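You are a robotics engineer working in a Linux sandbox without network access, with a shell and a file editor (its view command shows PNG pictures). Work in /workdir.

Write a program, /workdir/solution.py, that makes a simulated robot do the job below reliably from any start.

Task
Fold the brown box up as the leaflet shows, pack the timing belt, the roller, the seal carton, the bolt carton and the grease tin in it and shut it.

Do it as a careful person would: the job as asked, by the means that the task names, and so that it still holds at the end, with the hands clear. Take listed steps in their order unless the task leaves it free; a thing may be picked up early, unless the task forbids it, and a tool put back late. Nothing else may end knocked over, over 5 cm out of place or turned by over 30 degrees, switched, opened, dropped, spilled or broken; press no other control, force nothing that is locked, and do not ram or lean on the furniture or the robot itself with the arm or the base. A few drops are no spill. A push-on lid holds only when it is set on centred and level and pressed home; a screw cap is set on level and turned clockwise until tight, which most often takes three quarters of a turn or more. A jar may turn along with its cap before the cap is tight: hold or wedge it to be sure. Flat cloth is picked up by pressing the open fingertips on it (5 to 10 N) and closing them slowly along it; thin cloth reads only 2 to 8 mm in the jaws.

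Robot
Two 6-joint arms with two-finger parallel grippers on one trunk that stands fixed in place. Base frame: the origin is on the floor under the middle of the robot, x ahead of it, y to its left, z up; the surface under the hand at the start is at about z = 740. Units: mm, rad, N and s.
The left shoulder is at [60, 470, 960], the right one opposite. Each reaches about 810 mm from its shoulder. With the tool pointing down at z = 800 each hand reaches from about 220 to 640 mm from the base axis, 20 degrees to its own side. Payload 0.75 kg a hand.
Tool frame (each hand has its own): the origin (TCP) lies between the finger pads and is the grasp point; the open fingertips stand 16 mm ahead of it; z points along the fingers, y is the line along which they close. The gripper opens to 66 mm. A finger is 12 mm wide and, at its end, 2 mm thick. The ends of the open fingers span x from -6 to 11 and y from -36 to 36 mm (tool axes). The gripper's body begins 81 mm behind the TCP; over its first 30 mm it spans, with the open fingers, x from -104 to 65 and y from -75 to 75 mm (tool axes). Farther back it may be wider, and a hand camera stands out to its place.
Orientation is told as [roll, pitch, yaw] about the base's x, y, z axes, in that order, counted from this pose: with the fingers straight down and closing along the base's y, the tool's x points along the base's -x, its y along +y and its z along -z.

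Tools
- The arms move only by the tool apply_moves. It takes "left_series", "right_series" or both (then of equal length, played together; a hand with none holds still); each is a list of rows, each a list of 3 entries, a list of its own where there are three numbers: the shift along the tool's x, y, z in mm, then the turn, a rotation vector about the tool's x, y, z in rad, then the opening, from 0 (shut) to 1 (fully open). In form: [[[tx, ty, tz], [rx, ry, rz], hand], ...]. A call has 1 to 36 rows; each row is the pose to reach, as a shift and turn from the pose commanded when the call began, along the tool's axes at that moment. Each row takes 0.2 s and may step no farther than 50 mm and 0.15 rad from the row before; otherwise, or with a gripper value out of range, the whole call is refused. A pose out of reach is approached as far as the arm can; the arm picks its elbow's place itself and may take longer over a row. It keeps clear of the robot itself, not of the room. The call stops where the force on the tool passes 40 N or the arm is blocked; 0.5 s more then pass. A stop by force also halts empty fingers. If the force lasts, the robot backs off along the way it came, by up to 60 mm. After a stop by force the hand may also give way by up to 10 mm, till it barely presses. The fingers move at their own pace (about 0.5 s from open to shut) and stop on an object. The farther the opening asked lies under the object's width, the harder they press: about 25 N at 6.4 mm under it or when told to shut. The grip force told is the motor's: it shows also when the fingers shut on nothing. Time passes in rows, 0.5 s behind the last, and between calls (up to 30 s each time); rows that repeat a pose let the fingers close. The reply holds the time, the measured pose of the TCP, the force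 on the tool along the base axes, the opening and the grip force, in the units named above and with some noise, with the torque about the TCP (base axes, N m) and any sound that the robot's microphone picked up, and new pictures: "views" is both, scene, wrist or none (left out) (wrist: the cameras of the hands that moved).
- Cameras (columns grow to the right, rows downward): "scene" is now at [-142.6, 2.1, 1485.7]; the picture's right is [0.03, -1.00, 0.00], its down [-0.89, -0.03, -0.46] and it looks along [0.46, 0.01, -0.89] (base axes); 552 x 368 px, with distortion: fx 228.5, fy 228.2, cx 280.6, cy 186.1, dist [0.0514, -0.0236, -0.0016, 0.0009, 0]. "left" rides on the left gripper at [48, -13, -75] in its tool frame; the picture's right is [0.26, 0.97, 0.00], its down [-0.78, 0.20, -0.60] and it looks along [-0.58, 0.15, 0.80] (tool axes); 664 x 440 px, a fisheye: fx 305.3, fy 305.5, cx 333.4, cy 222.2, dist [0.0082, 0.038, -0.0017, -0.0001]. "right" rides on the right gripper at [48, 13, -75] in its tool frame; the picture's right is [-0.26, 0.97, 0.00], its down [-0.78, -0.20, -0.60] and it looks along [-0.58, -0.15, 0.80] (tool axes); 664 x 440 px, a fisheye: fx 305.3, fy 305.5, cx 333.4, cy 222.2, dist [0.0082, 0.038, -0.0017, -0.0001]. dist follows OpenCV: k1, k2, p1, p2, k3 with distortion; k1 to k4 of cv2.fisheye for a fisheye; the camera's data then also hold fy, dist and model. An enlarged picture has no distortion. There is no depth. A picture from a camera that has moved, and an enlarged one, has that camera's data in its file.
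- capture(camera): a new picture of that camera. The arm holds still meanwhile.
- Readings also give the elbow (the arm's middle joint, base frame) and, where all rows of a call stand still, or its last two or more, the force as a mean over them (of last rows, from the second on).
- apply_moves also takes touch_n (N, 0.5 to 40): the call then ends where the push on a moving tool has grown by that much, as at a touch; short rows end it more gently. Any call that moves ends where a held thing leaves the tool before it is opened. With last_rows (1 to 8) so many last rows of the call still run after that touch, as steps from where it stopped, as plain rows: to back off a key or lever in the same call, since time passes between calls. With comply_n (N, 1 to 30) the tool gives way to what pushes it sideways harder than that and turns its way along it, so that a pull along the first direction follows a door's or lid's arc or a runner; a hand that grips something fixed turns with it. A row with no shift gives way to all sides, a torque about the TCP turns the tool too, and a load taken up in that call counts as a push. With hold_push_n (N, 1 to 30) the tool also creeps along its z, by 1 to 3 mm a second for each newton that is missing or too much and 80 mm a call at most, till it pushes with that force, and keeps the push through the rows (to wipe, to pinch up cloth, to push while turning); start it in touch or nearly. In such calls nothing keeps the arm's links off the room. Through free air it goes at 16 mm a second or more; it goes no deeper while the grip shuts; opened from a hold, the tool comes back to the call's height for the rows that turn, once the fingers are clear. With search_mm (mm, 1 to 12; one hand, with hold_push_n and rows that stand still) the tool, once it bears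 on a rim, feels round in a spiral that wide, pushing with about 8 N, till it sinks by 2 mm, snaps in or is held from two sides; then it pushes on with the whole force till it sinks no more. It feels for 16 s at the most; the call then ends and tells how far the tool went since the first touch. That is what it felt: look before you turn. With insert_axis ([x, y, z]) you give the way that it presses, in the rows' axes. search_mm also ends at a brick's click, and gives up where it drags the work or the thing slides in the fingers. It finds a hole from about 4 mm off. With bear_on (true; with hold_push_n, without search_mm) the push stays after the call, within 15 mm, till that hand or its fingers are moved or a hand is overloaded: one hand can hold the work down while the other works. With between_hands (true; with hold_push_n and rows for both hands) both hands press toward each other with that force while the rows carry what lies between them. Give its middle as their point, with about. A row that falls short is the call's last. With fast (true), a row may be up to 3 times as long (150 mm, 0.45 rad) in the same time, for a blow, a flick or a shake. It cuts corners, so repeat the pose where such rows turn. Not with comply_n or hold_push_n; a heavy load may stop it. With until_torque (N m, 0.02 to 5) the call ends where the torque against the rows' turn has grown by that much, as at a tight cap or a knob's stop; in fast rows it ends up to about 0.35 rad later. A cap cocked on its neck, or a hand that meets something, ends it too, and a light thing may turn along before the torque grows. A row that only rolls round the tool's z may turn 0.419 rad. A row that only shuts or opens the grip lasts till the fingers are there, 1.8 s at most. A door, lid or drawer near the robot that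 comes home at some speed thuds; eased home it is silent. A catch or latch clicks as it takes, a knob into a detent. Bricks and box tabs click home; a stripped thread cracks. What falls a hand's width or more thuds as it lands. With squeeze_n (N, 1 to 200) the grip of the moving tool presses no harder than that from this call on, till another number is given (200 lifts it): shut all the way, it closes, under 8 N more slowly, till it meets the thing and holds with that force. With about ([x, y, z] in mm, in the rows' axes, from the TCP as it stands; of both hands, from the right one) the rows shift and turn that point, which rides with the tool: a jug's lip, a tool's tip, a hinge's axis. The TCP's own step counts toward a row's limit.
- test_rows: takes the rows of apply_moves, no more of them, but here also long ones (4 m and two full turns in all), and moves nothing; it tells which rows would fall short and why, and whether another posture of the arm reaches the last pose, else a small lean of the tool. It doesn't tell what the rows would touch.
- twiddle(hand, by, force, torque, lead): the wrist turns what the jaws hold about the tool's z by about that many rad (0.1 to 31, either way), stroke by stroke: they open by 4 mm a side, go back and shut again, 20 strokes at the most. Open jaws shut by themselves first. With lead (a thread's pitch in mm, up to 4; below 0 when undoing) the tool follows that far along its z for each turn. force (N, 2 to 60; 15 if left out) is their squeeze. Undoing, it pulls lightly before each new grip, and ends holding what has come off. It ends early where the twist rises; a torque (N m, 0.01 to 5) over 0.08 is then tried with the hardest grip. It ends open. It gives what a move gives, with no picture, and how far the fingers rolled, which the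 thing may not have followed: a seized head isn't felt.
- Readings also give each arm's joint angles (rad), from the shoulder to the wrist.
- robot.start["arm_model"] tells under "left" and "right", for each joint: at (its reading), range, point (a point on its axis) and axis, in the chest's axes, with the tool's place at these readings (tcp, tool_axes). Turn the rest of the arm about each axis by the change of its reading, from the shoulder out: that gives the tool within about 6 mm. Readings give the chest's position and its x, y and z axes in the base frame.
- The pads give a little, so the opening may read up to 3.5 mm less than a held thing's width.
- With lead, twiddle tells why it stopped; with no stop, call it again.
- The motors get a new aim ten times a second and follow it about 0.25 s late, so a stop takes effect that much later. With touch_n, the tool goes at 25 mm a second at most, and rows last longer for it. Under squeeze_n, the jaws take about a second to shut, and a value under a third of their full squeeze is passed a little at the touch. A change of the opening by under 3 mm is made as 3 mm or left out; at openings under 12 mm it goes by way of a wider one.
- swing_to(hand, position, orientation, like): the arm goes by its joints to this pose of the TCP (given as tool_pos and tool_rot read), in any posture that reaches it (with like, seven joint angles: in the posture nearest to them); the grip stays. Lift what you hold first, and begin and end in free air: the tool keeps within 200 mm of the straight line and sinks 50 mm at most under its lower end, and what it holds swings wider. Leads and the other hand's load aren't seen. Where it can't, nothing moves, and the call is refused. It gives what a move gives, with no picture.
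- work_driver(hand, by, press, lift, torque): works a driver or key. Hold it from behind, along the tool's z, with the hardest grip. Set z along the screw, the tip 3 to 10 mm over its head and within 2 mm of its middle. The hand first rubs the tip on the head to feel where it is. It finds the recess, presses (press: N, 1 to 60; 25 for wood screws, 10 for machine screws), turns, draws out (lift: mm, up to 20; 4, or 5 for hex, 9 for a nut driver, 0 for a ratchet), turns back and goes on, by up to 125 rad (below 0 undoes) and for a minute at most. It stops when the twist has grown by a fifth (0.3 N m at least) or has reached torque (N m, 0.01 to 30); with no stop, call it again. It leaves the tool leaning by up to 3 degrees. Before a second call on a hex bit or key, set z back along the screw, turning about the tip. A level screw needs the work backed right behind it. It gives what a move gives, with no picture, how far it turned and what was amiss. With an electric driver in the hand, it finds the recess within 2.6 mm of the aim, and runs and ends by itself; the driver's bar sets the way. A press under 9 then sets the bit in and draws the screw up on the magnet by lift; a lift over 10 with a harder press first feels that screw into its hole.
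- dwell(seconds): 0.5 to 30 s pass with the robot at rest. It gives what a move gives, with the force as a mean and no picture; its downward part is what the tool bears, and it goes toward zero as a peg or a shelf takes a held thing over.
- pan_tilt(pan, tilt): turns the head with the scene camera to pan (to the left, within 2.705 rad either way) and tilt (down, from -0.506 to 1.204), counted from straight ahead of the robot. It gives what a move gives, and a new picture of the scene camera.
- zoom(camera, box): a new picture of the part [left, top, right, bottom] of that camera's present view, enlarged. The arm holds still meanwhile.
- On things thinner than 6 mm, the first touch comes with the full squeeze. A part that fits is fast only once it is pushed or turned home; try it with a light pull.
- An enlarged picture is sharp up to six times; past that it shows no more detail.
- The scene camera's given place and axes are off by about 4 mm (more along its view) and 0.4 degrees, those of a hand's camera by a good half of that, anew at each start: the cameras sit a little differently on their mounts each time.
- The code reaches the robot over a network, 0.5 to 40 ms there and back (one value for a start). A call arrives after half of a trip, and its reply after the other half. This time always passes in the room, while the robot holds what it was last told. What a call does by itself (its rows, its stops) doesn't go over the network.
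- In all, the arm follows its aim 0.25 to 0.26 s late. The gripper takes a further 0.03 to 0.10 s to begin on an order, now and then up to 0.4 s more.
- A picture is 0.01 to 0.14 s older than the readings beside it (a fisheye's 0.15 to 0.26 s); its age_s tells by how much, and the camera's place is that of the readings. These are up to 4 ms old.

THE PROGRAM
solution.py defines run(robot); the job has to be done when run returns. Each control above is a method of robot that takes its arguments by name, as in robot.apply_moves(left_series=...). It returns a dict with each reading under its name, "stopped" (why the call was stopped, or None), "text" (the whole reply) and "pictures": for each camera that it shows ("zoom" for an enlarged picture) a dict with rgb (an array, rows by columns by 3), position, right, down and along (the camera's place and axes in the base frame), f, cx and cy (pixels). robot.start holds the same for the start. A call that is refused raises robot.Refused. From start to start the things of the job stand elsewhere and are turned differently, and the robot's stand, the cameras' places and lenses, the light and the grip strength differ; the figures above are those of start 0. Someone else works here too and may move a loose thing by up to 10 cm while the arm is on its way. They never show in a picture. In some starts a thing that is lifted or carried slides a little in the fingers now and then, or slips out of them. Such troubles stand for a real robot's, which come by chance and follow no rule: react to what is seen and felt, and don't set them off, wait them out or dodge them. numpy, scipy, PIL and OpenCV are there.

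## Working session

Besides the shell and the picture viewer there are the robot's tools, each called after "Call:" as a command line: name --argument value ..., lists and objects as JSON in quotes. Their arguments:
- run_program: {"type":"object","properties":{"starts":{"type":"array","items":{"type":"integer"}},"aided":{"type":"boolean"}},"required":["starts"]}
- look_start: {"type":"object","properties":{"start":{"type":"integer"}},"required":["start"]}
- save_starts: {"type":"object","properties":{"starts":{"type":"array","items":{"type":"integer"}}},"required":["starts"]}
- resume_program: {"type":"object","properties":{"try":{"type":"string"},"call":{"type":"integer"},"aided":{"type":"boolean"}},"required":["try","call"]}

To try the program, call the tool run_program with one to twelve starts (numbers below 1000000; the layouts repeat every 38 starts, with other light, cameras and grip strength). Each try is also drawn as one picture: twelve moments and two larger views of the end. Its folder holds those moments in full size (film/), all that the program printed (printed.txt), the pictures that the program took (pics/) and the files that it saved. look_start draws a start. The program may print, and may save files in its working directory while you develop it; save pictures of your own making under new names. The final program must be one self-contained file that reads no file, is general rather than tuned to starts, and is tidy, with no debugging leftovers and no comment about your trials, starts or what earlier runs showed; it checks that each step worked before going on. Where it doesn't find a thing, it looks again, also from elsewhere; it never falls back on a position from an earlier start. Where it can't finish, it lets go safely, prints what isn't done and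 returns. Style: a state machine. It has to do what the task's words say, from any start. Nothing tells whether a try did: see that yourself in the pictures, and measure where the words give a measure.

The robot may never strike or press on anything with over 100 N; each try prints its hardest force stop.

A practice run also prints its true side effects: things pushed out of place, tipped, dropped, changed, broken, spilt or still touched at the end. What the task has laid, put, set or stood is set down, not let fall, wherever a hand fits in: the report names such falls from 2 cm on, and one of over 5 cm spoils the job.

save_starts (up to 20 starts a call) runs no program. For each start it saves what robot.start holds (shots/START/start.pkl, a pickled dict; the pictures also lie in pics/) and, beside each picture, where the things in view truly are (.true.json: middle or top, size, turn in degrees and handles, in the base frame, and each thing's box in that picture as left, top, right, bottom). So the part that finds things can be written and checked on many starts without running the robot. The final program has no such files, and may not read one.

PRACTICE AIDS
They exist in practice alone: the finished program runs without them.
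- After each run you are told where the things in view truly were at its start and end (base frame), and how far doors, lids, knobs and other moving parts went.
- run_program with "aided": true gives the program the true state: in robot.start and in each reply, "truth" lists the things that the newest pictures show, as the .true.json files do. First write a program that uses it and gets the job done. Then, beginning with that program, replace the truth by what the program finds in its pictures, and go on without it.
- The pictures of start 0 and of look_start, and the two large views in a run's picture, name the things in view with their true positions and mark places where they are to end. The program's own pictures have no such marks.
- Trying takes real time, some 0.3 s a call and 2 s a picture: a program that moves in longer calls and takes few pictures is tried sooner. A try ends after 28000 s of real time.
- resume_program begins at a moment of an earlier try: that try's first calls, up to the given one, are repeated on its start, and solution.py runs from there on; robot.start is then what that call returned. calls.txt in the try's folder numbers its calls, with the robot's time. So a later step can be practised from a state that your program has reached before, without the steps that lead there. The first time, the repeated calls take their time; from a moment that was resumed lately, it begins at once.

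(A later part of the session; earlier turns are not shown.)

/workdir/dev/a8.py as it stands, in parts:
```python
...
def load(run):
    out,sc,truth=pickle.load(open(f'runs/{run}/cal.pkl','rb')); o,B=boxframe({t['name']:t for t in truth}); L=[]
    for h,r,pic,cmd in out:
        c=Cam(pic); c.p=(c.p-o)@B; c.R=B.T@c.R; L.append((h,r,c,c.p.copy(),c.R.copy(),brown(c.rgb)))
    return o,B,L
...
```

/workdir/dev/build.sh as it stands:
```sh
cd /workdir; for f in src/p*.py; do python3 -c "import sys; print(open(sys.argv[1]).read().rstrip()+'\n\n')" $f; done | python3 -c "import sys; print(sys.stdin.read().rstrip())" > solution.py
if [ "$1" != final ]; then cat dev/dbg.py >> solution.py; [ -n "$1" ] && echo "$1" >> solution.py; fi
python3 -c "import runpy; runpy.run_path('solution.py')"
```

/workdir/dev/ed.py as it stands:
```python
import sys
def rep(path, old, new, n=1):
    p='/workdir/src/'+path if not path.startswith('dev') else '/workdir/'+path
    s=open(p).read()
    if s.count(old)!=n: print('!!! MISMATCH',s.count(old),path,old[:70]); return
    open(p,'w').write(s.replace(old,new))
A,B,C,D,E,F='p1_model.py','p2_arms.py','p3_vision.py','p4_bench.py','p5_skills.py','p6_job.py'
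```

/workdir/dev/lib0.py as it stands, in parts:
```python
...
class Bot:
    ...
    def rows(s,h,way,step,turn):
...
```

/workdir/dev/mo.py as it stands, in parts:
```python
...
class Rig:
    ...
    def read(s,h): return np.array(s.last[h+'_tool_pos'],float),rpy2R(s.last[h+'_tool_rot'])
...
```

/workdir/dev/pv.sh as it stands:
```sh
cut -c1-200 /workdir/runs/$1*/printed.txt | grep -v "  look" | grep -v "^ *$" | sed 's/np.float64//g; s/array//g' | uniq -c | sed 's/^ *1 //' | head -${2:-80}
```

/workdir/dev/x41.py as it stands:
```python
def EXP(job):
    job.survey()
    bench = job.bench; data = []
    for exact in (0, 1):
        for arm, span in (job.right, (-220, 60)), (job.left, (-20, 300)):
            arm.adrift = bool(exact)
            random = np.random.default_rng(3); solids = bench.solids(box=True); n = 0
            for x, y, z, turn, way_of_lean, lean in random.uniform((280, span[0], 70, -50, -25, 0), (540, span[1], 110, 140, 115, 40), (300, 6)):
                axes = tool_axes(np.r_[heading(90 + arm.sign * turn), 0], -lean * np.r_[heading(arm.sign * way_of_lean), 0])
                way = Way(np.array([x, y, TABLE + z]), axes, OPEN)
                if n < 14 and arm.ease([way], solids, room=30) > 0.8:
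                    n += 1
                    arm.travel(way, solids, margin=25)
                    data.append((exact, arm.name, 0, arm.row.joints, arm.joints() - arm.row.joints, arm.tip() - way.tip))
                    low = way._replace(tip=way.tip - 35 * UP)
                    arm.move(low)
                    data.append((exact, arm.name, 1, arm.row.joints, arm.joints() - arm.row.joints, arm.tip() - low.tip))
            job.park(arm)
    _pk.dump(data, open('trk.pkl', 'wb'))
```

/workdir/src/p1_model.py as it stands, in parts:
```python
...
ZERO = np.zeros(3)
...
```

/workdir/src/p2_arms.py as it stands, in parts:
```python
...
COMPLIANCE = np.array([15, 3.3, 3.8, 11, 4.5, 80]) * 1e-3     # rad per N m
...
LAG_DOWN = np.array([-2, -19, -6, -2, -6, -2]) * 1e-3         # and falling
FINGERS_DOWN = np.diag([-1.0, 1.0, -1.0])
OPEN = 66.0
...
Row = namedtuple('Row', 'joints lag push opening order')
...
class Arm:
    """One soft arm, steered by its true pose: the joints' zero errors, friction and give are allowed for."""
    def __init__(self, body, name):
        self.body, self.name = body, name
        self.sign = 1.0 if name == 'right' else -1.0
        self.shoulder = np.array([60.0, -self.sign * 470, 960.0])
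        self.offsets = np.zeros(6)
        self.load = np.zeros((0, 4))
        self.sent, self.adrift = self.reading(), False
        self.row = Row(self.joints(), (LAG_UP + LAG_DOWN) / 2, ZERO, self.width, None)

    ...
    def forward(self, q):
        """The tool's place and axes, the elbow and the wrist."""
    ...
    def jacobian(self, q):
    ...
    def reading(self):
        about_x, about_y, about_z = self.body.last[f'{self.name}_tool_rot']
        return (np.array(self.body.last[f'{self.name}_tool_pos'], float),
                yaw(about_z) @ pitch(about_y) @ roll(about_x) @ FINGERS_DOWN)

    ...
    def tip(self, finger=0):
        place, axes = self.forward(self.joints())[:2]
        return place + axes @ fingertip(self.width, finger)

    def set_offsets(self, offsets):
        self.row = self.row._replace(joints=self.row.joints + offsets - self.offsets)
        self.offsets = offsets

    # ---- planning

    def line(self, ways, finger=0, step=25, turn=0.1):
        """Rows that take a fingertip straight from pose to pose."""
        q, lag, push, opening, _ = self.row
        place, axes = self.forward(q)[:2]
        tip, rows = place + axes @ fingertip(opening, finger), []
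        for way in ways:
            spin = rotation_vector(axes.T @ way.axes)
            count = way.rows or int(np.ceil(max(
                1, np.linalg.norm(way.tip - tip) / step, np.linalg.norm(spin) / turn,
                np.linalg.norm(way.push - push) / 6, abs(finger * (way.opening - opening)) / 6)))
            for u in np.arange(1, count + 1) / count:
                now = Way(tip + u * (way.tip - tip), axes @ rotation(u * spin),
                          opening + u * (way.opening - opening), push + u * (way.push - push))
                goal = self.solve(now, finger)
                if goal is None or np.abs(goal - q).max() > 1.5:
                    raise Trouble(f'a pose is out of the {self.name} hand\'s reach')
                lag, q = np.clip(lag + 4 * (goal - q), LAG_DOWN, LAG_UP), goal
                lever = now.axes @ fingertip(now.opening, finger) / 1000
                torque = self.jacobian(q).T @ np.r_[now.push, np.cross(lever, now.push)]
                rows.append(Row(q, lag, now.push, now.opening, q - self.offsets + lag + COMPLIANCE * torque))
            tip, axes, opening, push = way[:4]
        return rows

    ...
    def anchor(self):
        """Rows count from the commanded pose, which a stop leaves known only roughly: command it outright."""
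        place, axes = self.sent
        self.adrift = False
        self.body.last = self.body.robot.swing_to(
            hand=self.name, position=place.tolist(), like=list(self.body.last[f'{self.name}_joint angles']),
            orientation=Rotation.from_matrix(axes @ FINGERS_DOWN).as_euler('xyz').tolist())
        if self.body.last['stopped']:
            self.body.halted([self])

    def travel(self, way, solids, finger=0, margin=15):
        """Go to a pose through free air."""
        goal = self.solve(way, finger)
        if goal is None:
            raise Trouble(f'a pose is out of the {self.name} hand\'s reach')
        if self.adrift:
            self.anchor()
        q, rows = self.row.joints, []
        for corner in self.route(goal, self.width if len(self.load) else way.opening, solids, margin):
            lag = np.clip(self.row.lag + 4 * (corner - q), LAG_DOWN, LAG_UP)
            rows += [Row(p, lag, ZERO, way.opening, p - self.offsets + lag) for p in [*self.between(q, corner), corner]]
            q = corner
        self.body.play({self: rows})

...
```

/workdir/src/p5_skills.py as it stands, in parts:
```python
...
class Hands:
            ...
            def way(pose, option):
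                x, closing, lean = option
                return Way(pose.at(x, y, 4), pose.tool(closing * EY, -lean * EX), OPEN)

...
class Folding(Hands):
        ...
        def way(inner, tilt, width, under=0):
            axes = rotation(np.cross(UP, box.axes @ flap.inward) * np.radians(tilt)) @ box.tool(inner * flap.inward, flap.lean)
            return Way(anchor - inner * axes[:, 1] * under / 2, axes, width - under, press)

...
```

Call:
run_program --starts '[40,61,3,10]' --aided true

```text
start 40: the program ran to its end; ended at 306 s after 126 calls; force stops 0; side effects: none; picture: runs/139_start40/film.png
truly, at the start (base frame, mm): brown box middle [449.0, -161.0, 741.0], turned 22.0 degrees; timing belt middle [586.0, -441.0, 753.0], turned 124.0 degrees; brown box inside top [449.0, -160.0, 743.0], turned 22.0 degrees; roller middle [352.0, -389.0, 753.0], turned 175.0 degrees; seal carton middle [553.0, 197.0, 751.0], turned -159.0 degrees; bolt carton middle [350.0, 249.0, 752.0], turned -121.0 degrees; grease tin middle [645.0, 351.0, 752.0], turned 112.0 degrees; brown box left side middle [333.0, -208.0, 741.0], turned to 0.0 degrees (shut 90.0, open 0.0); brown box left back ear middle [290.0, -101.0, 741.0], turned to 0.0 degrees (shut 90.0, open 0.0); brown box left front ear middle [377.0, -317.0, 741.0], turned to -0.0 degrees (shut 90.0, open 0.0); brown box back wall middle [406.0, -54.0, 741.0], turned to -0.0 degrees (shut 90.0, open 0.0); brown box front wall middle [492.0, -269.0, 741.0], turned to -0.0 degrees (shut 90.0, open 0.0); brown box wall top middle [503.0, -294.0, 741.0], turned to -0.0 degrees (shut 90.0, open 0.0); brown box inner wall middle [513.0, -319.0, 741.0], turned to 0.0 degrees (shut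 90.0, open 0.0); brown box left lid wing middle [257.0, 9.0, 741.0], turned to 0.0 degrees (shut 90.0, open 0.0); brown box lid flap middle [326.0, 147.0, 741.0], turned to 0.0 degrees (shut 90.0, open 0.0)
truly, at the end (base frame, mm): brown box middle [449.0, -161.0, 741.0], turned 22.0 degrees; timing belt middle [586.0, -441.0, 753.0], turned 124.0 degrees; brown box inside top [449.0, -160.0, 743.0], turned 22.0 degrees; roller middle [352.0, -389.0, 753.0], turned 175.0 degrees; seal carton middle [553.0, 197.0, 751.0], turned -159.0 degrees; bolt carton middle [350.0, 249.0, 752.0], turned -121.0 degrees; grease tin middle [645.0, 351.0, 752.0], turned 112.0 degrees; vice jaw middle [283.0, -830.0, 950.0], slid to -0.0 (shut 0.0, open 80.0); vice screw bar middle [208.0, -830.0, 926.0], turned to -0.0 degrees (shut 0.0, open 200.0); brown box left front ear middle [377.0, -317.0, 741.0], turned to -0.0 degrees (shut 90.0, open 0.0); scrap tray middle [525.0, 660.0, 753.0], turned -90.0 degrees; brown box left side middle [333.0, -208.0, 741.0], turned to 0.0 degrees (shut 90.0, open 0.0); brown box inner wall middle [513.0, -319.0, 741.0], turned to 0.0 degrees (shut 90.0, open 0.0); brown box wall top middle [503.0, -294.0, 741.0], turned to -0.0 degrees (shut 90.0, open 0.0); brown box front wall middle [492.0, -269.0, 741.0], turned to -0.0 degrees (shut 90.0, open 0.0)
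truly, parts that move: brown box left side turns from 90 (shut) to 0 (open) degrees: 0 at the start, 0 to 0 on the way, 0 at the end; brown box left back ear turns from 90 (shut) to 0 (open) degrees: 0 at the start, 0 to 0 on the way, 0 at the end; brown box left front ear turns from 90 (shut) to 0 (open) degrees: -0 at the start, -0 to -0 on the way, -0 at the end; brown box back wall turns from 90 (shut) to 0 (open) degrees: -0 at the start, -0 to -0 on the way, -0 at the end; brown box front wall turns from 90 (shut) to 0 (open) degrees: -0 at the start, -0 to -0 on the way, -0 at the end; brown box wall top turns from 90 (shut) to 0 (open) degrees: -0 at the start, -0 to -0 on the way, -0 at the end; brown box inner wall turns from 90 (shut) to 0 (open) degrees: 0 at the start, 0 to 0 on the way, 0 at the end; brown box left lid wing turns from 90 (shut) to 0 (open) degrees: 0 at the start, 0 to 0 on the way, 0 at the end

start 61: the program ran to its end; ended at 307 s after 126 calls; force stops 0; side effects: none; picture: runs/139_start61/film.png
truly, at the start (base frame, mm): brown box middle [440.0, 3.0, 741.0], turned 4.0 degrees; timing belt middle [516.0, -339.0, 753.0], turned 76.0 degrees; brown box inside top [440.0, 5.0, 743.0], turned 4.0 degrees; roller middle [605.0, -318.0, 753.0], turned 121.0 degrees; seal carton middle [319.0, 528.0, 751.0], turned 10.0 degrees; bolt carton middle [765.0, 384.0, 752.0], turned 44.0 degrees; grease tin middle [665.0, 448.0, 752.0], turned 56.0 degrees; brown box left front ear middle [323.0, -123.0, 741.0], turned to -0.0 degrees (shut 90.0, open 0.0); brown box left side middle [315.0, -6.0, 741.0], turned to 0.0 degrees (shut 90.0, open 0.0); brown box front wall middle [448.0, -113.0, 741.0], turned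 to -0.0 degrees (shut 90.0, open 0.0); brown box wall top middle [450.0, -140.0, 741.0], turned to -0.0 degrees (shut 90.0, open 0.0); brown box left back ear middle [307.0, 109.0, 741.0], turned to 0.0 degrees (shut 90.0, open 0.0); brown box inner wall middle [452.0, -167.0, 741.0], turned to 0.0 degrees (shut 90.0, open 0.0); scrap tray middle [525.0, 810.0, 753.0], turned -90.0 degrees; brown box back wall middle [432.0, 118.0, 741.0], turned to -0.0 degrees (shut 90.0, open 0.0); brown box right front ear middle [574.0, -106.0, 741.0], turned to -0.0 degrees (shut 90.0, open 0.0)
truly, at the end (base frame, mm): brown box middle [440.0, 3.0, 741.0], turned 4.0 degrees; timing belt middle [516.0, -339.0, 753.0], turned 76.0 degrees; brown box inside top [440.0, 5.0, 743.0], turned 4.0 degrees; roller middle [605.0, -318.0, 753.0], turned 121.0 degrees; seal carton middle [319.0, 528.0, 751.0], turned 10.0 degrees; bolt carton middle [765.0, 384.0, 752.0], turned 44.0 degrees; grease tin middle [665.0, 448.0, 752.0], turned 56.0 degrees; vice jaw middle [283.0, -680.0, 950.0], slid to -0.0 (shut 0.0, open 80.0); vice screw bar middle [208.0, -680.0, 926.0], turned to -0.0 degrees (shut 0.0, open 200.0); brown box lid flap middle [417.0, 334.0, 741.0], turned to 0.0 degrees (shut 90.0, open 0.0); brown box left lid wing middle [309.0, 224.0, 741.0], turned to 0.0 degrees (shut 90.0, open 0.0); brown box lid middle [425.0, 229.0, 741.0], turned to 0.0 degrees (shut 90.0, open 0.0)
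truly, parts that move: brown box left front ear turns from 90 (shut) to 0 (open) degrees: -0 at the start, -0 to -0 on the way, -0 at the end; brown box left side turns from 90 (shut) to 0 (open) degrees: 0 at the start, 0 to 0 on the way, 0 at the end; brown box front wall turns from 90 (shut) to 0 (open) degrees: -0 at the start, -0 to -0 on the way, -0 at the end; brown box wall top turns from 90 (shut) to 0 (open) degrees: -0 at the start, -0 to -0 on the way, -0 at the end; brown box left back ear turns from 90 (shut) to 0 (open) degrees: 0 at the start, 0 to 0 on the way, 0 at the end; brown box inner wall turns from 90 (shut) to 0 (open) degrees: 0 at the start, 0 to 0 on the way, 0 at the end; brown box back wall turns from 90 (shut) to 0 (open) degrees: -0 at the start, -0 to -0 on the way, -0 at the end; brown box right front ear turns from 90 (shut) to 0 (open) degrees: -0 at the start, -0 to -0 on the way, -0 at the end

start 3: the program ran to its end; ended at 307 s after 126 calls; force stops 0; side effects: none; picture: runs/139_start3/film.png
truly, at the start (base frame, mm): brown box middle [471.0, -46.0, 741.0], turned -5.0 degrees; timing belt middle [647.0, -276.0, 753.0], turned -160.0 degrees; brown box inside top [471.0, -44.0, 743.0], turned -5.0 degrees; roller middle [495.0, -353.0, 753.0], turned -121.0 degrees; seal carton middle [696.0, 361.0, 751.0], turned 65.0 degrees; bolt carton middle [570.0, 406.0, 752.0], turned -100.0 degrees; grease tin middle [358.0, 323.0, 752.0], turned 149.0 degrees; brown box left front ear middle [336.0, -152.0, 741.0], turned to -0.0 degrees (shut 90.0, open 0.0); brown box left side middle [346.0, -35.0, 741.0], turned to 0.0 degrees (shut 90.0, open 0.0); brown box left back ear middle [355.0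, 80.0, 741.0], turned to 0.0 degrees (shut 90.0, open 0.0); brown box left lid wing middle [375.0, 193.0, 741.0], turned to 0.0 degrees (shut 90.0, open 0.0); brown box front wall middle [461.0, -161.0, 741.0], turned to -0.0 degrees (shut 90.0, open 0.0); brown box wall top middle [459.0, -188.0, 741.0], turned to -0.0 degrees (shut 90.0, open 0.0); brown box inner wall middle [456.0, -215.0, 741.0], turned to 0.0 degrees (shut 90.0, open 0.0); brown box back wall middle [480.0, 70.0, 741.0], turned to -0.0 degrees (shut 90.0, open 0.0); brown box lid middle [490.0, 180.0, 741.0], turned to 0.0 degrees (shut 90.0, open 0.0)
truly, at the end (base frame, mm): brown box middle [471.0, -46.0, 741.0], turned -5.0 degrees; timing belt middle [647.0, -276.0, 753.0], turned -160.0 degrees; brown box inside top [471.0, -44.0, 743.0], turned -5.0 degrees; roller middle [495.0, -353.0, 753.0], turned -121.0 degrees; seal carton middle [696.0, 361.0, 751.0], turned 65.0 degrees; bolt carton middle [570.0, 406.0, 752.0], turned -100.0 degrees; grease tin middle [358.0, 323.0, 752.0], turned 149.0 degrees; vice jaw middle [283.0, -730.0, 950.0], slid to -0.0 (shut 0.0, open 80.0); vice screw bar middle [208.0, -730.0, 926.0], turned to -0.0 degrees (shut 0.0, open 200.0); brown box lid flap middle [499.0, 286.0, 741.0], turned to 0.0 degrees (shut 90.0, open 0.0); brown box left lid wing middle [375.0, 193.0, 741.0], turned to 0.0 degrees (shut 90.0, open 0.0); brown box inner wall middle [456.0, -215.0, 741.0], turned to 0.0 degrees (shut 90.0, open 0.0)
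truly, parts that move: brown box left front ear turns from 90 (shut) to 0 (open) degrees: -0 at the start, -0 to -0 on the way, -0 at the end; brown box left side turns from 90 (shut) to 0 (open) degrees: 0 at the start, 0 to 0 on the way, 0 at the end; brown box left back ear turns from 90 (shut) to 0 (open) degrees: 0 at the start, 0 to 0 on the way, 0 at the end; brown box left lid wing turns from 90 (shut) to 0 (open) degrees: 0 at the start, 0 to 0 on the way, 0 at the end; brown box front wall turns from 90 (shut) to 0 (open) degrees: -0 at the start, -0 to -0 on the way, -0 at the end; brown box wall top turns from 90 (shut) to 0 (open) degrees: -0 at the start, -0 to -0 on the way, -0 at the end; brown box inner wall turns from 90 (shut) to 0 (open) degrees: 0 at the start, 0 to 0 on the way, 0 at the end; brown box back wall turns from 90 (shut) to 0 (open) degrees: -0 at the start, -0 to -0 on the way, -0 at the end

start 10: the program ran to its end; ended at 307 s after 126 calls; force stops 0; side effects: none; picture: runs/139_start10/film.png
truly, at the start (base frame, mm): brown box middle [361.0, -129.0, 741.0], turned -1.0 degrees; timing belt middle [648.0, -448.0, 753.0], turned -67.0 degrees; brown box inside top [361.0, -127.0, 743.0], turned -1.0 degrees; roller middle [395.0, -496.0, 753.0], turned -18.0 degrees; seal carton middle [543.0, 185.0, 751.0], turned -55.0 degrees; bolt carton middle [401.0, 295.0, 752.0], turned -42.0 degrees; grease tin middle [700.0, 180.0, 752.0], turned 137.0 degrees; scrap tray middle [425.0, 610.0, 753.0], turned -90.0 degrees; brown box front wall middle [358.0, -245.0, 741.0], turned to -0.0 degrees (shut 90.0, open 0.0); brown box wall top middle [357.0, -272.0, 741.0], turned to -0.0 degrees (shut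 90.0, open 0.0); brown box inner wall middle [357.0, -299.0, 741.0], turned to 0.0 degrees (shut 90.0, open 0.0); brown box left front ear middle [232.0, -243.0, 741.0], turned to -0.0 degrees (shut 90.0, open 0.0); brown box right front ear middle [483.0, -249.0, 741.0], turned to -0.0 degrees (shut 90.0, open 0.0); brown box left side middle [235.0, -126.0, 741.0], turned to 0.0 degrees (shut 90.0, open 0.0); brown box right side middle [486.0, -132.0, 741.0], turned to 0.0 degrees (shut 90.0, open 0.0); brown box back wall middle [364.0, -13.0, 741.0], turned to -0.0 degrees (shut 90.0, open 0.0)
truly, at the end (base frame, mm): brown box middle [361.0, -129.0, 741.0], turned -1.0 degrees; timing belt middle [648.0, -448.0, 753.0], turned -67.0 degrees; brown box inside top [361.0, -127.0, 743.0], turned -1.0 degrees; roller middle [395.0, -496.0, 753.0], turned -18.0 degrees; seal carton middle [543.0, 185.0, 751.0], turned -55.0 degrees; bolt carton middle [401.0, 295.0, 752.0], turned -42.0 degrees; grease tin middle [700.0, 180.0, 752.0], turned 137.0 degrees; scrap tray middle [425.0, 610.0, 753.0], turned -90.0 degrees; brown box inner wall middle [357.0, -299.0, 741.0], turned to 0.0 degrees (shut 90.0, open 0.0); brown box wall top middle [357.0, -272.0, 741.0], turned to -0.0 degrees (shut 90.0, open 0.0); brown box left front ear middle [232.0, -243.0, 741.0], turned to -0.0 degrees (shut 90.0, open 0.0); brown box front wall middle [358.0, -245.0, 741.0], turned to -0.0 degrees (shut 90.0, open 0.0); vice jaw middle [183.0, -880.0, 950.0], slid to -0.0 (shut 0.0, open 80.0); brown box lid flap middle [369.0, 203.0, 741.0], turned to 0.0 degrees (shut 90.0, open 0.0); brown box right front ear middle [483.0, -249.0, 741.0], turned to -0.0 degrees (shut 90.0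, open 0.0)
truly, parts that move: brown box front wall turns from 90 (shut) to 0 (open) degrees: -0 at the start, -0 to -0 on the way, -0 at the end; brown box wall top turns from 90 (shut) to 0 (open) degrees: -0 at the start, -0 to -0 on the way, -0 at the end; brown box inner wall turns from 90 (shut) to 0 (open) degrees: 0 at the start, 0 to 0 on the way, 0 at the end; brown box left front ear turns from 90 (shut) to 0 (open) degrees: -0 at the start, -0 to -0 on the way, -0 at the end; brown box right front ear turns from 90 (shut) to 0 (open) degrees: -0 at the start, -0 to -0 on the way, -0 at the end; brown box left side turns from 90 (shut) to 0 (open) degrees: 0 at the start, 0 to 0 on the way, 0 at the end; brown box right side turns from 90 (shut) to 0 (open) degrees: 0 at the start, 0 to 0 on the way, 0 at the end; brown box back wall turns from 90 (shut) to 0 (open) degrees: -0 at the start, -0 to -0 on the way, -0 at the end
```

```bash
cd /workdir && cat > dev/trk2.py <<'EOF'
import pickle,glob,sys,numpy as np
np.set_printoptions(precision=1,suppress=True,linewidth=200)
for f in sorted(glob.glob('/workdir/runs/'+sys.argv[1]+'/trk.pkl')):
    d=pickle.load(open(f,'rb'))
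    for arm in ('right','left'):
        for ex in sorted({x[0] for x in d}):
            for low in (0,1):
                r=[x for x in d if x[:3]==(ex,arm,low)]
                J=np.array([x[4] for x in r])*1e3; P=np.array([x[5] for x in r])
                print(f.split('/')[-2],arm[0],ex,low,'J',J.mean(0),'sd',J.std(0),'P',P.mean(0),'sd',P.std(0))
EOF
python3 dev/trk2.py '139_*'
```

```text
139_start10 r 0 0 J [-1.   2.8 -4.  -0.5  1.7 -1.1] sd [3.3 4.  4.4 5.6 3.8 6.4] P [ 0.9 -0.1 -0.4] sd [1.2 0.9 1.8]
139_start10 r 0 1 J [-0.3  0.1 -4.  -5.3  1.8  3.1] sd [2.8 3.5 5.1 7.  4.3 7.4] P [1.2 0.3 1. ] sd [1. 1. 1.]
139_start10 r 1 0 J [-0.8 12.3  7.4  3.  -1.6 -2.8] sd [2.1 3.2 5.5 6.8 4.6 6.5] P [-2.8 -2.9 -8.8] sd [0.9 0.9 2.5]
139_start10 r 1 1 J [ 0.1 10.9  6.   0.1 -1.6  1.7] sd [1.6 3.1 6.3 7.8 4.9 7.6] P [-2.7 -2.6 -7.4] sd [0.9 0.9 1.6]
139_start10 l 0 0 J [ -0.7  12.7   2.9 -19.9  -1.5   7.9] sd [1.7 4.6 5.8 3.3 5.  5. ] P [ 0.8  4.3 -7.3] sd [1.  1.  2.8]
139_start10 l 0 1 J [ -1.3   9.2   2.2 -22.7  -2.   10.1] sd [1.8 4.2 4.8 5.3 5.5 4.4] P [ 1.4  4.3 -5.2] sd [0.6 0.8 2.1]
139_start10 l 1 0 J [ 0.7 12.2  9.5 -0.5 -4.   1.6] sd [1.6 4.1 3.7 2.7 2.1 3.2] P [-3.3  2.6 -9.1] sd [0.8 0.9 2.8]
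139_start10 l 1 1 J [ 0.6 11.4  3.6 -2.1  0.1  2.2] sd [1.5 3.3 5.5 3.8 4.8 4.2] P [-2.6  2.3 -7. ] sd [0.7 0.9 1.9]
139_start3 r 0 0 J [-0.  -0.1 -0.8  1.1 -0.4 -0.8] sd [1.7 3.8 3.  5.7 4.4 5.5] P [0.1 0.5 0.2] sd [0.5 0.9 1.5]
139_start3 r 0 1 J [ 0.5 -2.3 -2.8 -0.1  2.   1.5] sd [1.8 2.5 3.5 5.7 3.2 5.1] P [0.6 0.8 1.8] sd [0.7 0.8 0.7]
139_start3 r 1 0 J [ 0.1 11.5  8.2 -0.4 -1.9  0.4] sd [1.9 2.5 4.8 3.3 4.8 4.3] P [-2.8 -3.  -8.4] sd [0.8 0.8 2.3]
139_start3 r 1 1 J [-0.1  9.2  8.6  0.2 -3.3 -1. ] sd [2.  1.5 2.9 5.6 3.9 4.7] P [-2.9 -3.1 -7.3] sd [0.7 0.8 1.3]
139_start3 l 0 0 J [ 0.8  1.7 -4.   1.7  1.   0.3] sd [1.7 4.8 4.5 3.9 5.  3.6] P [ 0.2 -1.1  0.1] sd [0.8 0.7 1.7]
139_start3 l 0 1 J [ 0.6 -1.8 -1.5  1.4 -0.2  0.6] sd [1.6 2.  2.7 4.1 3.3 3.7] P [ 0.4 -1.   1.3] sd [0.5 0.6 0.6]
139_start3 l 1 0 J [ 0.9 13.5  6.2 -1.  -1.5  1.3] sd [1.7 4.7 3.4 4.3 3.2 4.2] P [-3.1  2.3 -8.9] sd [0.7 0.5 2.8]
139_start3 l 1 1 J [ 0.9 11.1  6.9 -1.8 -1.4  1.3] sd [1.7 2.5 2.9 3.3 3.  4.8] P [-3.3  2.7 -7.7] sd [0.4 0.6 1.6]
139_start40 r 0 0 J [ 0.3 -0.1 -0.9  0.8 -0.6 -0.3] sd [2.6 4.9 4.  5.3 4.3 6.2] P [0.3 0.4 0.3] sd [1.1 0.9 2.2]
139_start40 r 0 1 J [ 1.1 -1.9 -0.5 -1.   0.3  1.8] sd [2.5 2.7 3.5 7.2 4.2 7.6] P [0.3 0.7 1.3] sd [1.  0.7 0.8]
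139_start40 r 1 0 J [ 0.2 13.1  6.2  0.2 -1.4  1.3] sd [2.6 3.9 6.8 4.8 4.5 5.6] P [-2.8 -2.6 -8.6] sd [1.1 1.2 2.2]
139_start40 r 1 1 J [ 0.2 12.4  6.5  0.5 -3.4  1.2] sd [2.6 3.9 6.9 4.4 4.1 5.1] P [-2.9 -2.8 -8.1] sd [1.  1.1 1.3]
139_start40 l 0 0 J [ 1.4  1.7 -2.5  9.4  0.4 -4.2] sd [2.4 4.5 4.6 5.  4.  4.6] P [-1.  -2.1 -0.2] sd [1.1 1.  2.2]
139_start40 l 0 1 J [ 0.7 -1.4 -1.7 11.3 -1.2 -5.9] sd [2.5 3.4 5.7 5.8 6.2 7.3] P [-0.6 -2.3  1.1] sd [0.8 1.1 1. ]
139_start40 l 1 0 J [-0.5 13.2  8.   1.4 -4.4 -1.2] sd [2.5 5.6 6.4 4.5 4.1 6.4] P [-2.7  2.5 -9.3] sd [1.3 1.1 3.3]
139_start40 l 1 1 J [ 0.  11.1  6.1 -0.2 -0.7  2.2] sd [2.2 4.4 6.4 5.2 4.2 4.9] P [-3.   2.8 -7.5] sd [1.  1.1 1.8]
139_start61 r 0 0 J [-0.1 -1.8  1.9  8.1 -1.7 -3.4] sd [1.6 3.1 3.6 4.6 3.9 5. ] P [-0.8  0.7  0.3] sd [0.9 0.7 1.6]
139_start61 r 0 1 J [ 0.1 -3.3 -1.6  6.5  2.2 -0.7] sd [1.6 2.9 3.3 7.  3.7 7.1] P [-0.1  1.2  2. ] sd [0.7 0.6 0.7]
139_start61 r 1 0 J [-0.9 11.8  9.4  4.2 -3.1 -4.2] sd [2.1 4.  4.4 6.2 3.3 7.3] P [-3.1 -3.2 -9. ] sd [0.8 0.8 2.4]
139_start61 r 1 1 J [-0.6  9.5  7.9  1.1 -1.1  0.1] sd [2.2 2.2 3.4 4.  4.1 3.4] P [-3.  -3.4 -7.3] sd [0.7 1.1 1.3]
139_start61 l 0 0 J [ -0.8  14.8  10.5 -19.9  -5.    8.3] sd [2.1 4.8 4.6 2.8 3.9 3.8] P [ -1.    5.7 -10.5] sd [0.8 0.8 3.3]
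139_start61 l 0 1 J [ -1.7  12.1   9.9 -21.8  -6.    9.2] sd [1.9 2.6 5.1 5.7 5.2 5.8] P [-0.5  6.1 -8.9] sd [0.7 0.6 2.8]
139_start61 l 1 0 J [ 1.5 12.8  7.  -0.2 -2.5  2. ] sd [2.6 4.2 3.8 4.8 3.9 5.1] P [-3.3  2.1 -8.9] sd [1.1 0.7 2.8]
139_start61 l 1 1 J [ 1.1 10.9  5.3 -0.3 -0.3  0.7] sd [2.1 2.9 2.8 4.5 3.5 3.8] P [-3.3  2.2 -7.3] sd [0.7 0.7 2. ]
```

```bash
cd /workdir && cat > /tmp/fit.py <<'EOF'
import pickle,glob,sys,numpy as np
np.set_printoptions(precision=2,suppress=True,linewidth=200)
src=''.join(open(f'/workdir/src/{n}').read() for n in ('p1_model.py','p2_arms.py')); exec(src)
def arm(name):
    a=Arm.__new__(Arm); a.name=name; a.sign=1. if name=='right' else -1.; a.shoulder=np.array([60.0,-a.sign*470,960.0]); return a
D=[x for f in glob.glob('/workdir/runs/139_*/trk.pkl') for x in pickle.load(open(f,'rb')) if x[0]==1]
J=np.array([x[4] for x in D])*1e3; P=np.array([x[5] for x in D]); low=np.array([x[2] for x in D])
JJ=[arm(x[1]).jacobian(x[3]) for x in D]
G=np.array([j.T@np.r_[0,0,-1,0,0,0] for j in JJ])
# weight a little behind the TCP
G2=np.array([j.T@np.r_[0,0,-1,np.cross(-0.11*arm(x[1]).forward(x[3])[1][:,2],(0,0,-1))] for j,x in zip(JJ,D)])
for name,g in (('tcp',G),('hand',G2)):
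  for k in range(1,6):
    A=np.c_[np.ones(len(D)),g[:,k]]; c=np.linalg.lstsq(A,J[:,k],rcond=None)[0]
    c1=g[:,k]@J[:,k]/(g[:,k]@g[:,k])
    print(name,k,'range',g[:,k].min().round(2),g[:,k].max().round(2),c,'sd',J[:,k].std().round(2),(J[:,k]-A@c).std().round(2),'prop',c1.round(1),(J[:,k]-c1*g[:,k]).std().round(2), 'N', (c1/COMPLIANCE[k]/1e3).round(1))
def show(tag,S):
    R=np.array([p-(j[:3]@s) for p,j,s in zip(P,JJ,S)])
    for l in (0,1): print(tag,l,R[low==l].mean(0),R[low==l].std(0))
show('const',np.tile([0,12,8.5,0,-2,0],(len(D),1)))
for w in (7,8,9): show(f'w{w}',G2*COMPLIANCE*1e3*w*(0,1,1,0,0,0))
for w in (7,8): show(f'tcp{w}',G*COMPLIANCE*1e3*w*(0,1,1,0,0,0))
EOF
python3 /tmp/fit.py
```

```text
tcp 1 range 0.37 0.61 [-0.93 24.9 ] sd 3.82 3.5 prop 23.1 3.5 N 7.0
tcp 2 range 0.23 0.38 [ 0.32 22.64] sd 5.19 5.14 prop 23.7 5.14 N 6.2
tcp 3 range -0.06 0.08 [-0.18 71.12] sd 5.15 4.43 prop 70.3 4.43 N 6.4
tcp 4 range -0.01 0.1 [-2.43 13.04] sd 4.19 4.17 prop -34.1 4.34 N -7.6
tcp 5 range -0.0 0.0 [0.43 0.  ] sd 5.51 5.51 prop 1.477237802607692e+17 5.48 N 1846547253259615.2
hand 1 range 0.36 0.55 [-1.94 28.4 ] sd 3.82 3.44 prop 24.4 3.45 N 7.4
hand 2 range 0.21 0.32 [-5.76 47.35] sd 5.19 5.07 prop 26.2 5.1 N 6.9
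hand 3 range -0.03 0.03 [ -0.18 158.05] sd 5.15 4.43 prop 156.3 4.43 N 14.2
hand 4 range -0.01 0.04 [-2.43 28.97] sd 4.19 4.17 prop -75.8 4.34 N -16.8
hand 5 range -0.0 0.0 [0.43 0.  ] sd 5.51 5.51 prop 1.6887665975695776e+17 5.47 N 2110958246961972.0
const 0 [-0.28 -0.15 -0.28] [1.23 1.01 1.96]
const 1 [ 0.18 -0.1   1.03] [1.04 1.09 0.94]
w7 0 [-0.38 -0.17 -0.92] [1.1  0.92 1.54]
w7 1 [-0.07 -0.14  0.29] [1.01 1.01 0.79]
w8 0 [-0.   -0.16  0.21] [1.14 0.98 1.46]
w8 1 [ 0.35 -0.13  1.4 ] [1.06 1.16 0.88]
w9 0 [ 0.37 -0.14  1.35] [1.18 1.16 1.41]
w9 1 [ 0.76 -0.11  2.51] [1.12 1.42 1.02]
tcp7 0 [-0.16 -0.13 -0.38] [1.16 0.95 1.63]
tcp7 1 [ 0.17 -0.09  0.83] [1.05 1.07 0.89]
tcp8 0 [ 0.24 -0.1   0.84] [1.21 1.1  1.6 ]
tcp8 1 [ 0.62 -0.07  2.01] [1.11 1.33 1.03]
```

```bash
cd /workdir && cp -r src src_bak_139 && python3 - <<'EOF'
exec(open('/workdir/dev/ed.py').read())
rep(B, "self.sent, self.adrift = self.reading(), False", "self.sent, self.adrift = self.reading(), True")
rep(B, """FINGERS_DOWN = np.diag""", """WEIGHT = np.array([0, 7.5, 7.5, 7.5, 0, 0])                   # N at the hand under which a joint sags
FINGERS_DOWN = np.diag""")
rep(B, """    # ---- planning

""", """    # ---- planning

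    def aim(self, q, lag, wrench=np.zeros(6)):
        \"\"\"The joint angles to ask for, so that the arm comes to rest at `q` while it exerts this force and torque.\"\"\"
        j = self.jacobian(q)
        return q - self.offsets + lag + COMPLIANCE * (j.T @ wrench + WEIGHT * j[2])

""")
rep(B, """                torque = self.jacobian(q).T @ np.r_[now.push, np.cross(lever, now.push)]
                rows.append(Row(q, lag, now.push, now.opening, q - self.offsets + lag + COMPLIANCE * torque))
""", """                order = self.aim(q, lag, np.r_[now.push, np.cross(lever, now.push)])
                rows.append(Row(q, lag, now.push, now.opening, order))
""")
rep(B, "Row(p, lag, ZERO, way.opening, p - self.offsets + lag)", "Row(p, lag, ZERO, way.opening, self.aim(p, lag))")
rep(B, "Rows count from the commanded pose, which a stop leaves known only roughly: command it outright.", "Rows count from the commanded pose, which is known only roughly at first and after a stop: set it outright.")
EOF
grep -n "offsets" src/*.py | grep -v "^src/p2_arms.py.*def "; sed -i 's/for exact in (0, 1)/for exact in (1,)/' dev/x41.py; sh dev/build.sh "MAX_FAIL=9;exec(open('/workdir/dev/x41.py').read())"
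```

```text
src/p2_arms.py:39:        self.offsets = np.zeros(6)
src/p2_arms.py:120:        return q + np.linalg.solve(j.T @ j + 1e-4 * np.eye(6), j.T @ error) + self.offsets
src/p2_arms.py:127:        self.row = self.row._replace(joints=self.row.joints + offsets - self.offsets)
src/p2_arms.py:128:        self.offsets = offsets
src/p2_arms.py:135:        return q - self.offsets + lag + COMPLIANCE * (j.T @ wrench + WEIGHT * j[2])
src/p3_vision.py:67:            self.joints = arm.joints() - arm.offsets
src/p6_job.py:87:            arm.set_offsets(bench.errors[arm.name][6:])
```

Call:
run_program --starts '[10]' --aided true

```text
start 10: the program ran to its end; ended at 160 s after 69 calls; force stops 0; side effects: none; picture: runs/140_start10/film.png
truly, at the start (base frame, mm): brown box middle [361.0, -129.0, 741.0], turned -1.0 degrees; timing belt middle [648.0, -448.0, 753.0], turned -67.0 degrees; brown box inside top [361.0, -127.0, 743.0], turned -1.0 degrees; roller middle [395.0, -496.0, 753.0], turned -18.0 degrees; seal carton middle [543.0, 185.0, 751.0], turned -55.0 degrees; bolt carton middle [401.0, 295.0, 752.0], turned -42.0 degrees; grease tin middle [700.0, 180.0, 752.0], turned 137.0 degrees; scrap tray middle [425.0, 610.0, 753.0], turned -90.0 degrees; brown box front wall middle [358.0, -245.0, 741.0], turned to -0.0 degrees (shut 90.0, open 0.0); brown box wall top middle [357.0, -272.0, 741.0], turned to -0.0 degrees (shut 90.0, open 0.0); brown box inner wall middle [357.0, -299.0, 741.0], turned to 0.0 degrees (shut 90.0, open 0.0); brown box left front ear middle [232.0, -243.0, 741.0], turned to -0.0 degrees (shut 90.0, open 0.0); brown box right front ear middle [483.0, -249.0, 741.0], turned to -0.0 degrees (shut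 90.0, open 0.0); brown box left side middle [235.0, -126.0, 741.0], turned to 0.0 degrees (shut 90.0, open 0.0); brown box right side middle [486.0, -132.0, 741.0], turned to 0.0 degrees (shut 90.0, open 0.0); brown box back wall middle [364.0, -13.0, 741.0], turned to -0.0 degrees (shut 90.0, open 0.0)
truly, at the end (base frame, mm): brown box middle [361.0, -129.0, 741.0], turned -1.0 degrees; timing belt middle [648.0, -448.0, 753.0], turned -67.0 degrees; brown box inside top [361.0, -127.0, 743.0], turned -1.0 degrees; roller middle [395.0, -496.0, 753.0], turned -18.0 degrees; seal carton middle [543.0, 185.0, 751.0], turned -55.0 degrees; bolt carton middle [441.0, 358.0, 752.0], turned -45.0 degrees; grease tin middle [700.0, 180.0, 752.0], turned 137.0 degrees; scrap tray middle [425.0, 610.0, 753.0], turned -90.0 degrees; brown box inner wall middle [357.0, -299.0, 741.0], turned to 0.0 degrees (shut 90.0, open 0.0); brown box wall top middle [357.0, -272.0, 741.0], turned to -0.0 degrees (shut 90.0, open 0.0); brown box left front ear middle [232.0, -243.0, 741.0], turned to -0.0 degrees (shut 90.0, open 0.0); brown box front wall middle [358.0, -245.0, 741.0], turned to -0.0 degrees (shut 90.0, open 0.0); vice jaw middle [183.0, -880.0, 950.0], slid to -0.0 (shut 0.0, open 80.0); brown box lid flap middle [369.0, 203.0, 741.0], turned to 0.0 degrees (shut 90.0, open 0.0); brown box right front ear middle [483.0, -249.0, 741.0], turned to -0.0 degrees (shut 90.0, open 0.0)
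truly, parts that move: brown box front wall turns from 90 (shut) to 0 (open) degrees: -0 at the start, -0 to -0 on the way, -0 at the end; brown box wall top turns from 90 (shut) to 0 (open) degrees: -0 at the start, -0 to -0 on the way, -0 at the end; brown box inner wall turns from 90 (shut) to 0 (open) degrees: 0 at the start, 0 to 0 on the way, 0 at the end; brown box left front ear turns from 90 (shut) to 0 (open) degrees: -0 at the start, -0 to -0 on the way, -0 at the end; brown box right front ear turns from 90 (shut) to 0 (open) degrees: -0 at the start, -0 to -0 on the way, -0 at the end; brown box left side turns from 90 (shut) to 0 (open) degrees: 0 at the start, 0 to 0 on the way, 0 at the end; brown box right side turns from 90 (shut) to 0 (open) degrees: 0 at the start, 0 to 0 on the way, 0 at the end; brown box back wall turns from 90 (shut) to 0 (open) degrees: -0 at the start, -0 to -0 on the way, -0 at the end
```

```bash
cd /workdir && python3 dev/trk2.py '140_*'; sh dev/pv.sh 140_start10 | cut -c1-200; sh dev/build.sh "MAX_FAIL=9"
```

```text
140_start10 r 1 0 J [ 0.4  0.6 -1.7 -0.7 -2.5  1.7] sd [3.3 3.1 2.7 3.4 4.2 5.1] P [0.5 0.8 0.4] sd [1.7 0.9 1.8]
140_start10 r 1 1 J [ 0.9 -1.1 -4.   1.4 -0.1 -1.5] sd [3.  3.  5.2 5.9 4.9 7. ] P [0.7 1.4 1.7] sd [1.4 1.1 0.8]
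140_start10 l 1 0 J [ 0.6 -0.7  2.6  1.2 -5.  -0.5] sd [2.1 3.1 5.2 6.2 2.8 5.9] P [-0.  -0.5 -0.1] sd [1.2 1.  1.2]
140_start10 l 1 1 J [ 0.7 -3.3  2.1 -0.9 -4.8  0.9] sd [1.7 3.2 5.  3.6 4.2 3.5] P [ 0.4 -0.7  1.4] sd [0.8 1.1 1. ]
  anchor[1] left err [ 0.  0. -0.] -> [-0.2 -0.7 -1.9] other [ 0. -0. -0.] -> [-0.1 -0.1 -0.1] F [0. 0. 0.] -> [0. 1. 0.] w 65.9 dt 0.8 _anchor:2284 travel:541 park:1199
  anchor[3] right err [-0.1 -0.2 -0.3] -> [ 0.2  0.  -2. ] other [-1.3  0.3  4.2] -> [-1.4  0.3  4.1] F [2. 2. 0.] -> [3. 0. 1.] w 65.9 dt 0.8 _anchor:2284 travel:541 park:1199
  map_table[8] (([ 576., -122.]), (195.0), [(-786.0)], [(540.0)], {'timi': [652.0, -444.0], 'roll': [401.0, -492.0], 'seal': [545.0, 184.0], 'bolt': [404.0, 292.0], 
  anchor[9] right err [ 0.8 -0.8  3.5] -> [ 0.5 -0.7  3.2] other [-1.9  0.3  3.7] -> [-2.2 -0.1  3.6] F [ 3. -1.  1.] -> [1. 0. 1.] w 65.9 dt 2.9 _anchor:2284 travel:541 EXP:13
  anchor[40] left err [-4.  -0.7  3.5] -> [-3.9 -0.7  3.5] other [ 1.3 -1.1  1.9] -> [ 1.2 -1.1  1.9] F [ 3. -0.  1.] -> [3. 0. 1.] w 65.9 dt 0.8 _anchor:2284 travel:541 EXP:13
final 
```

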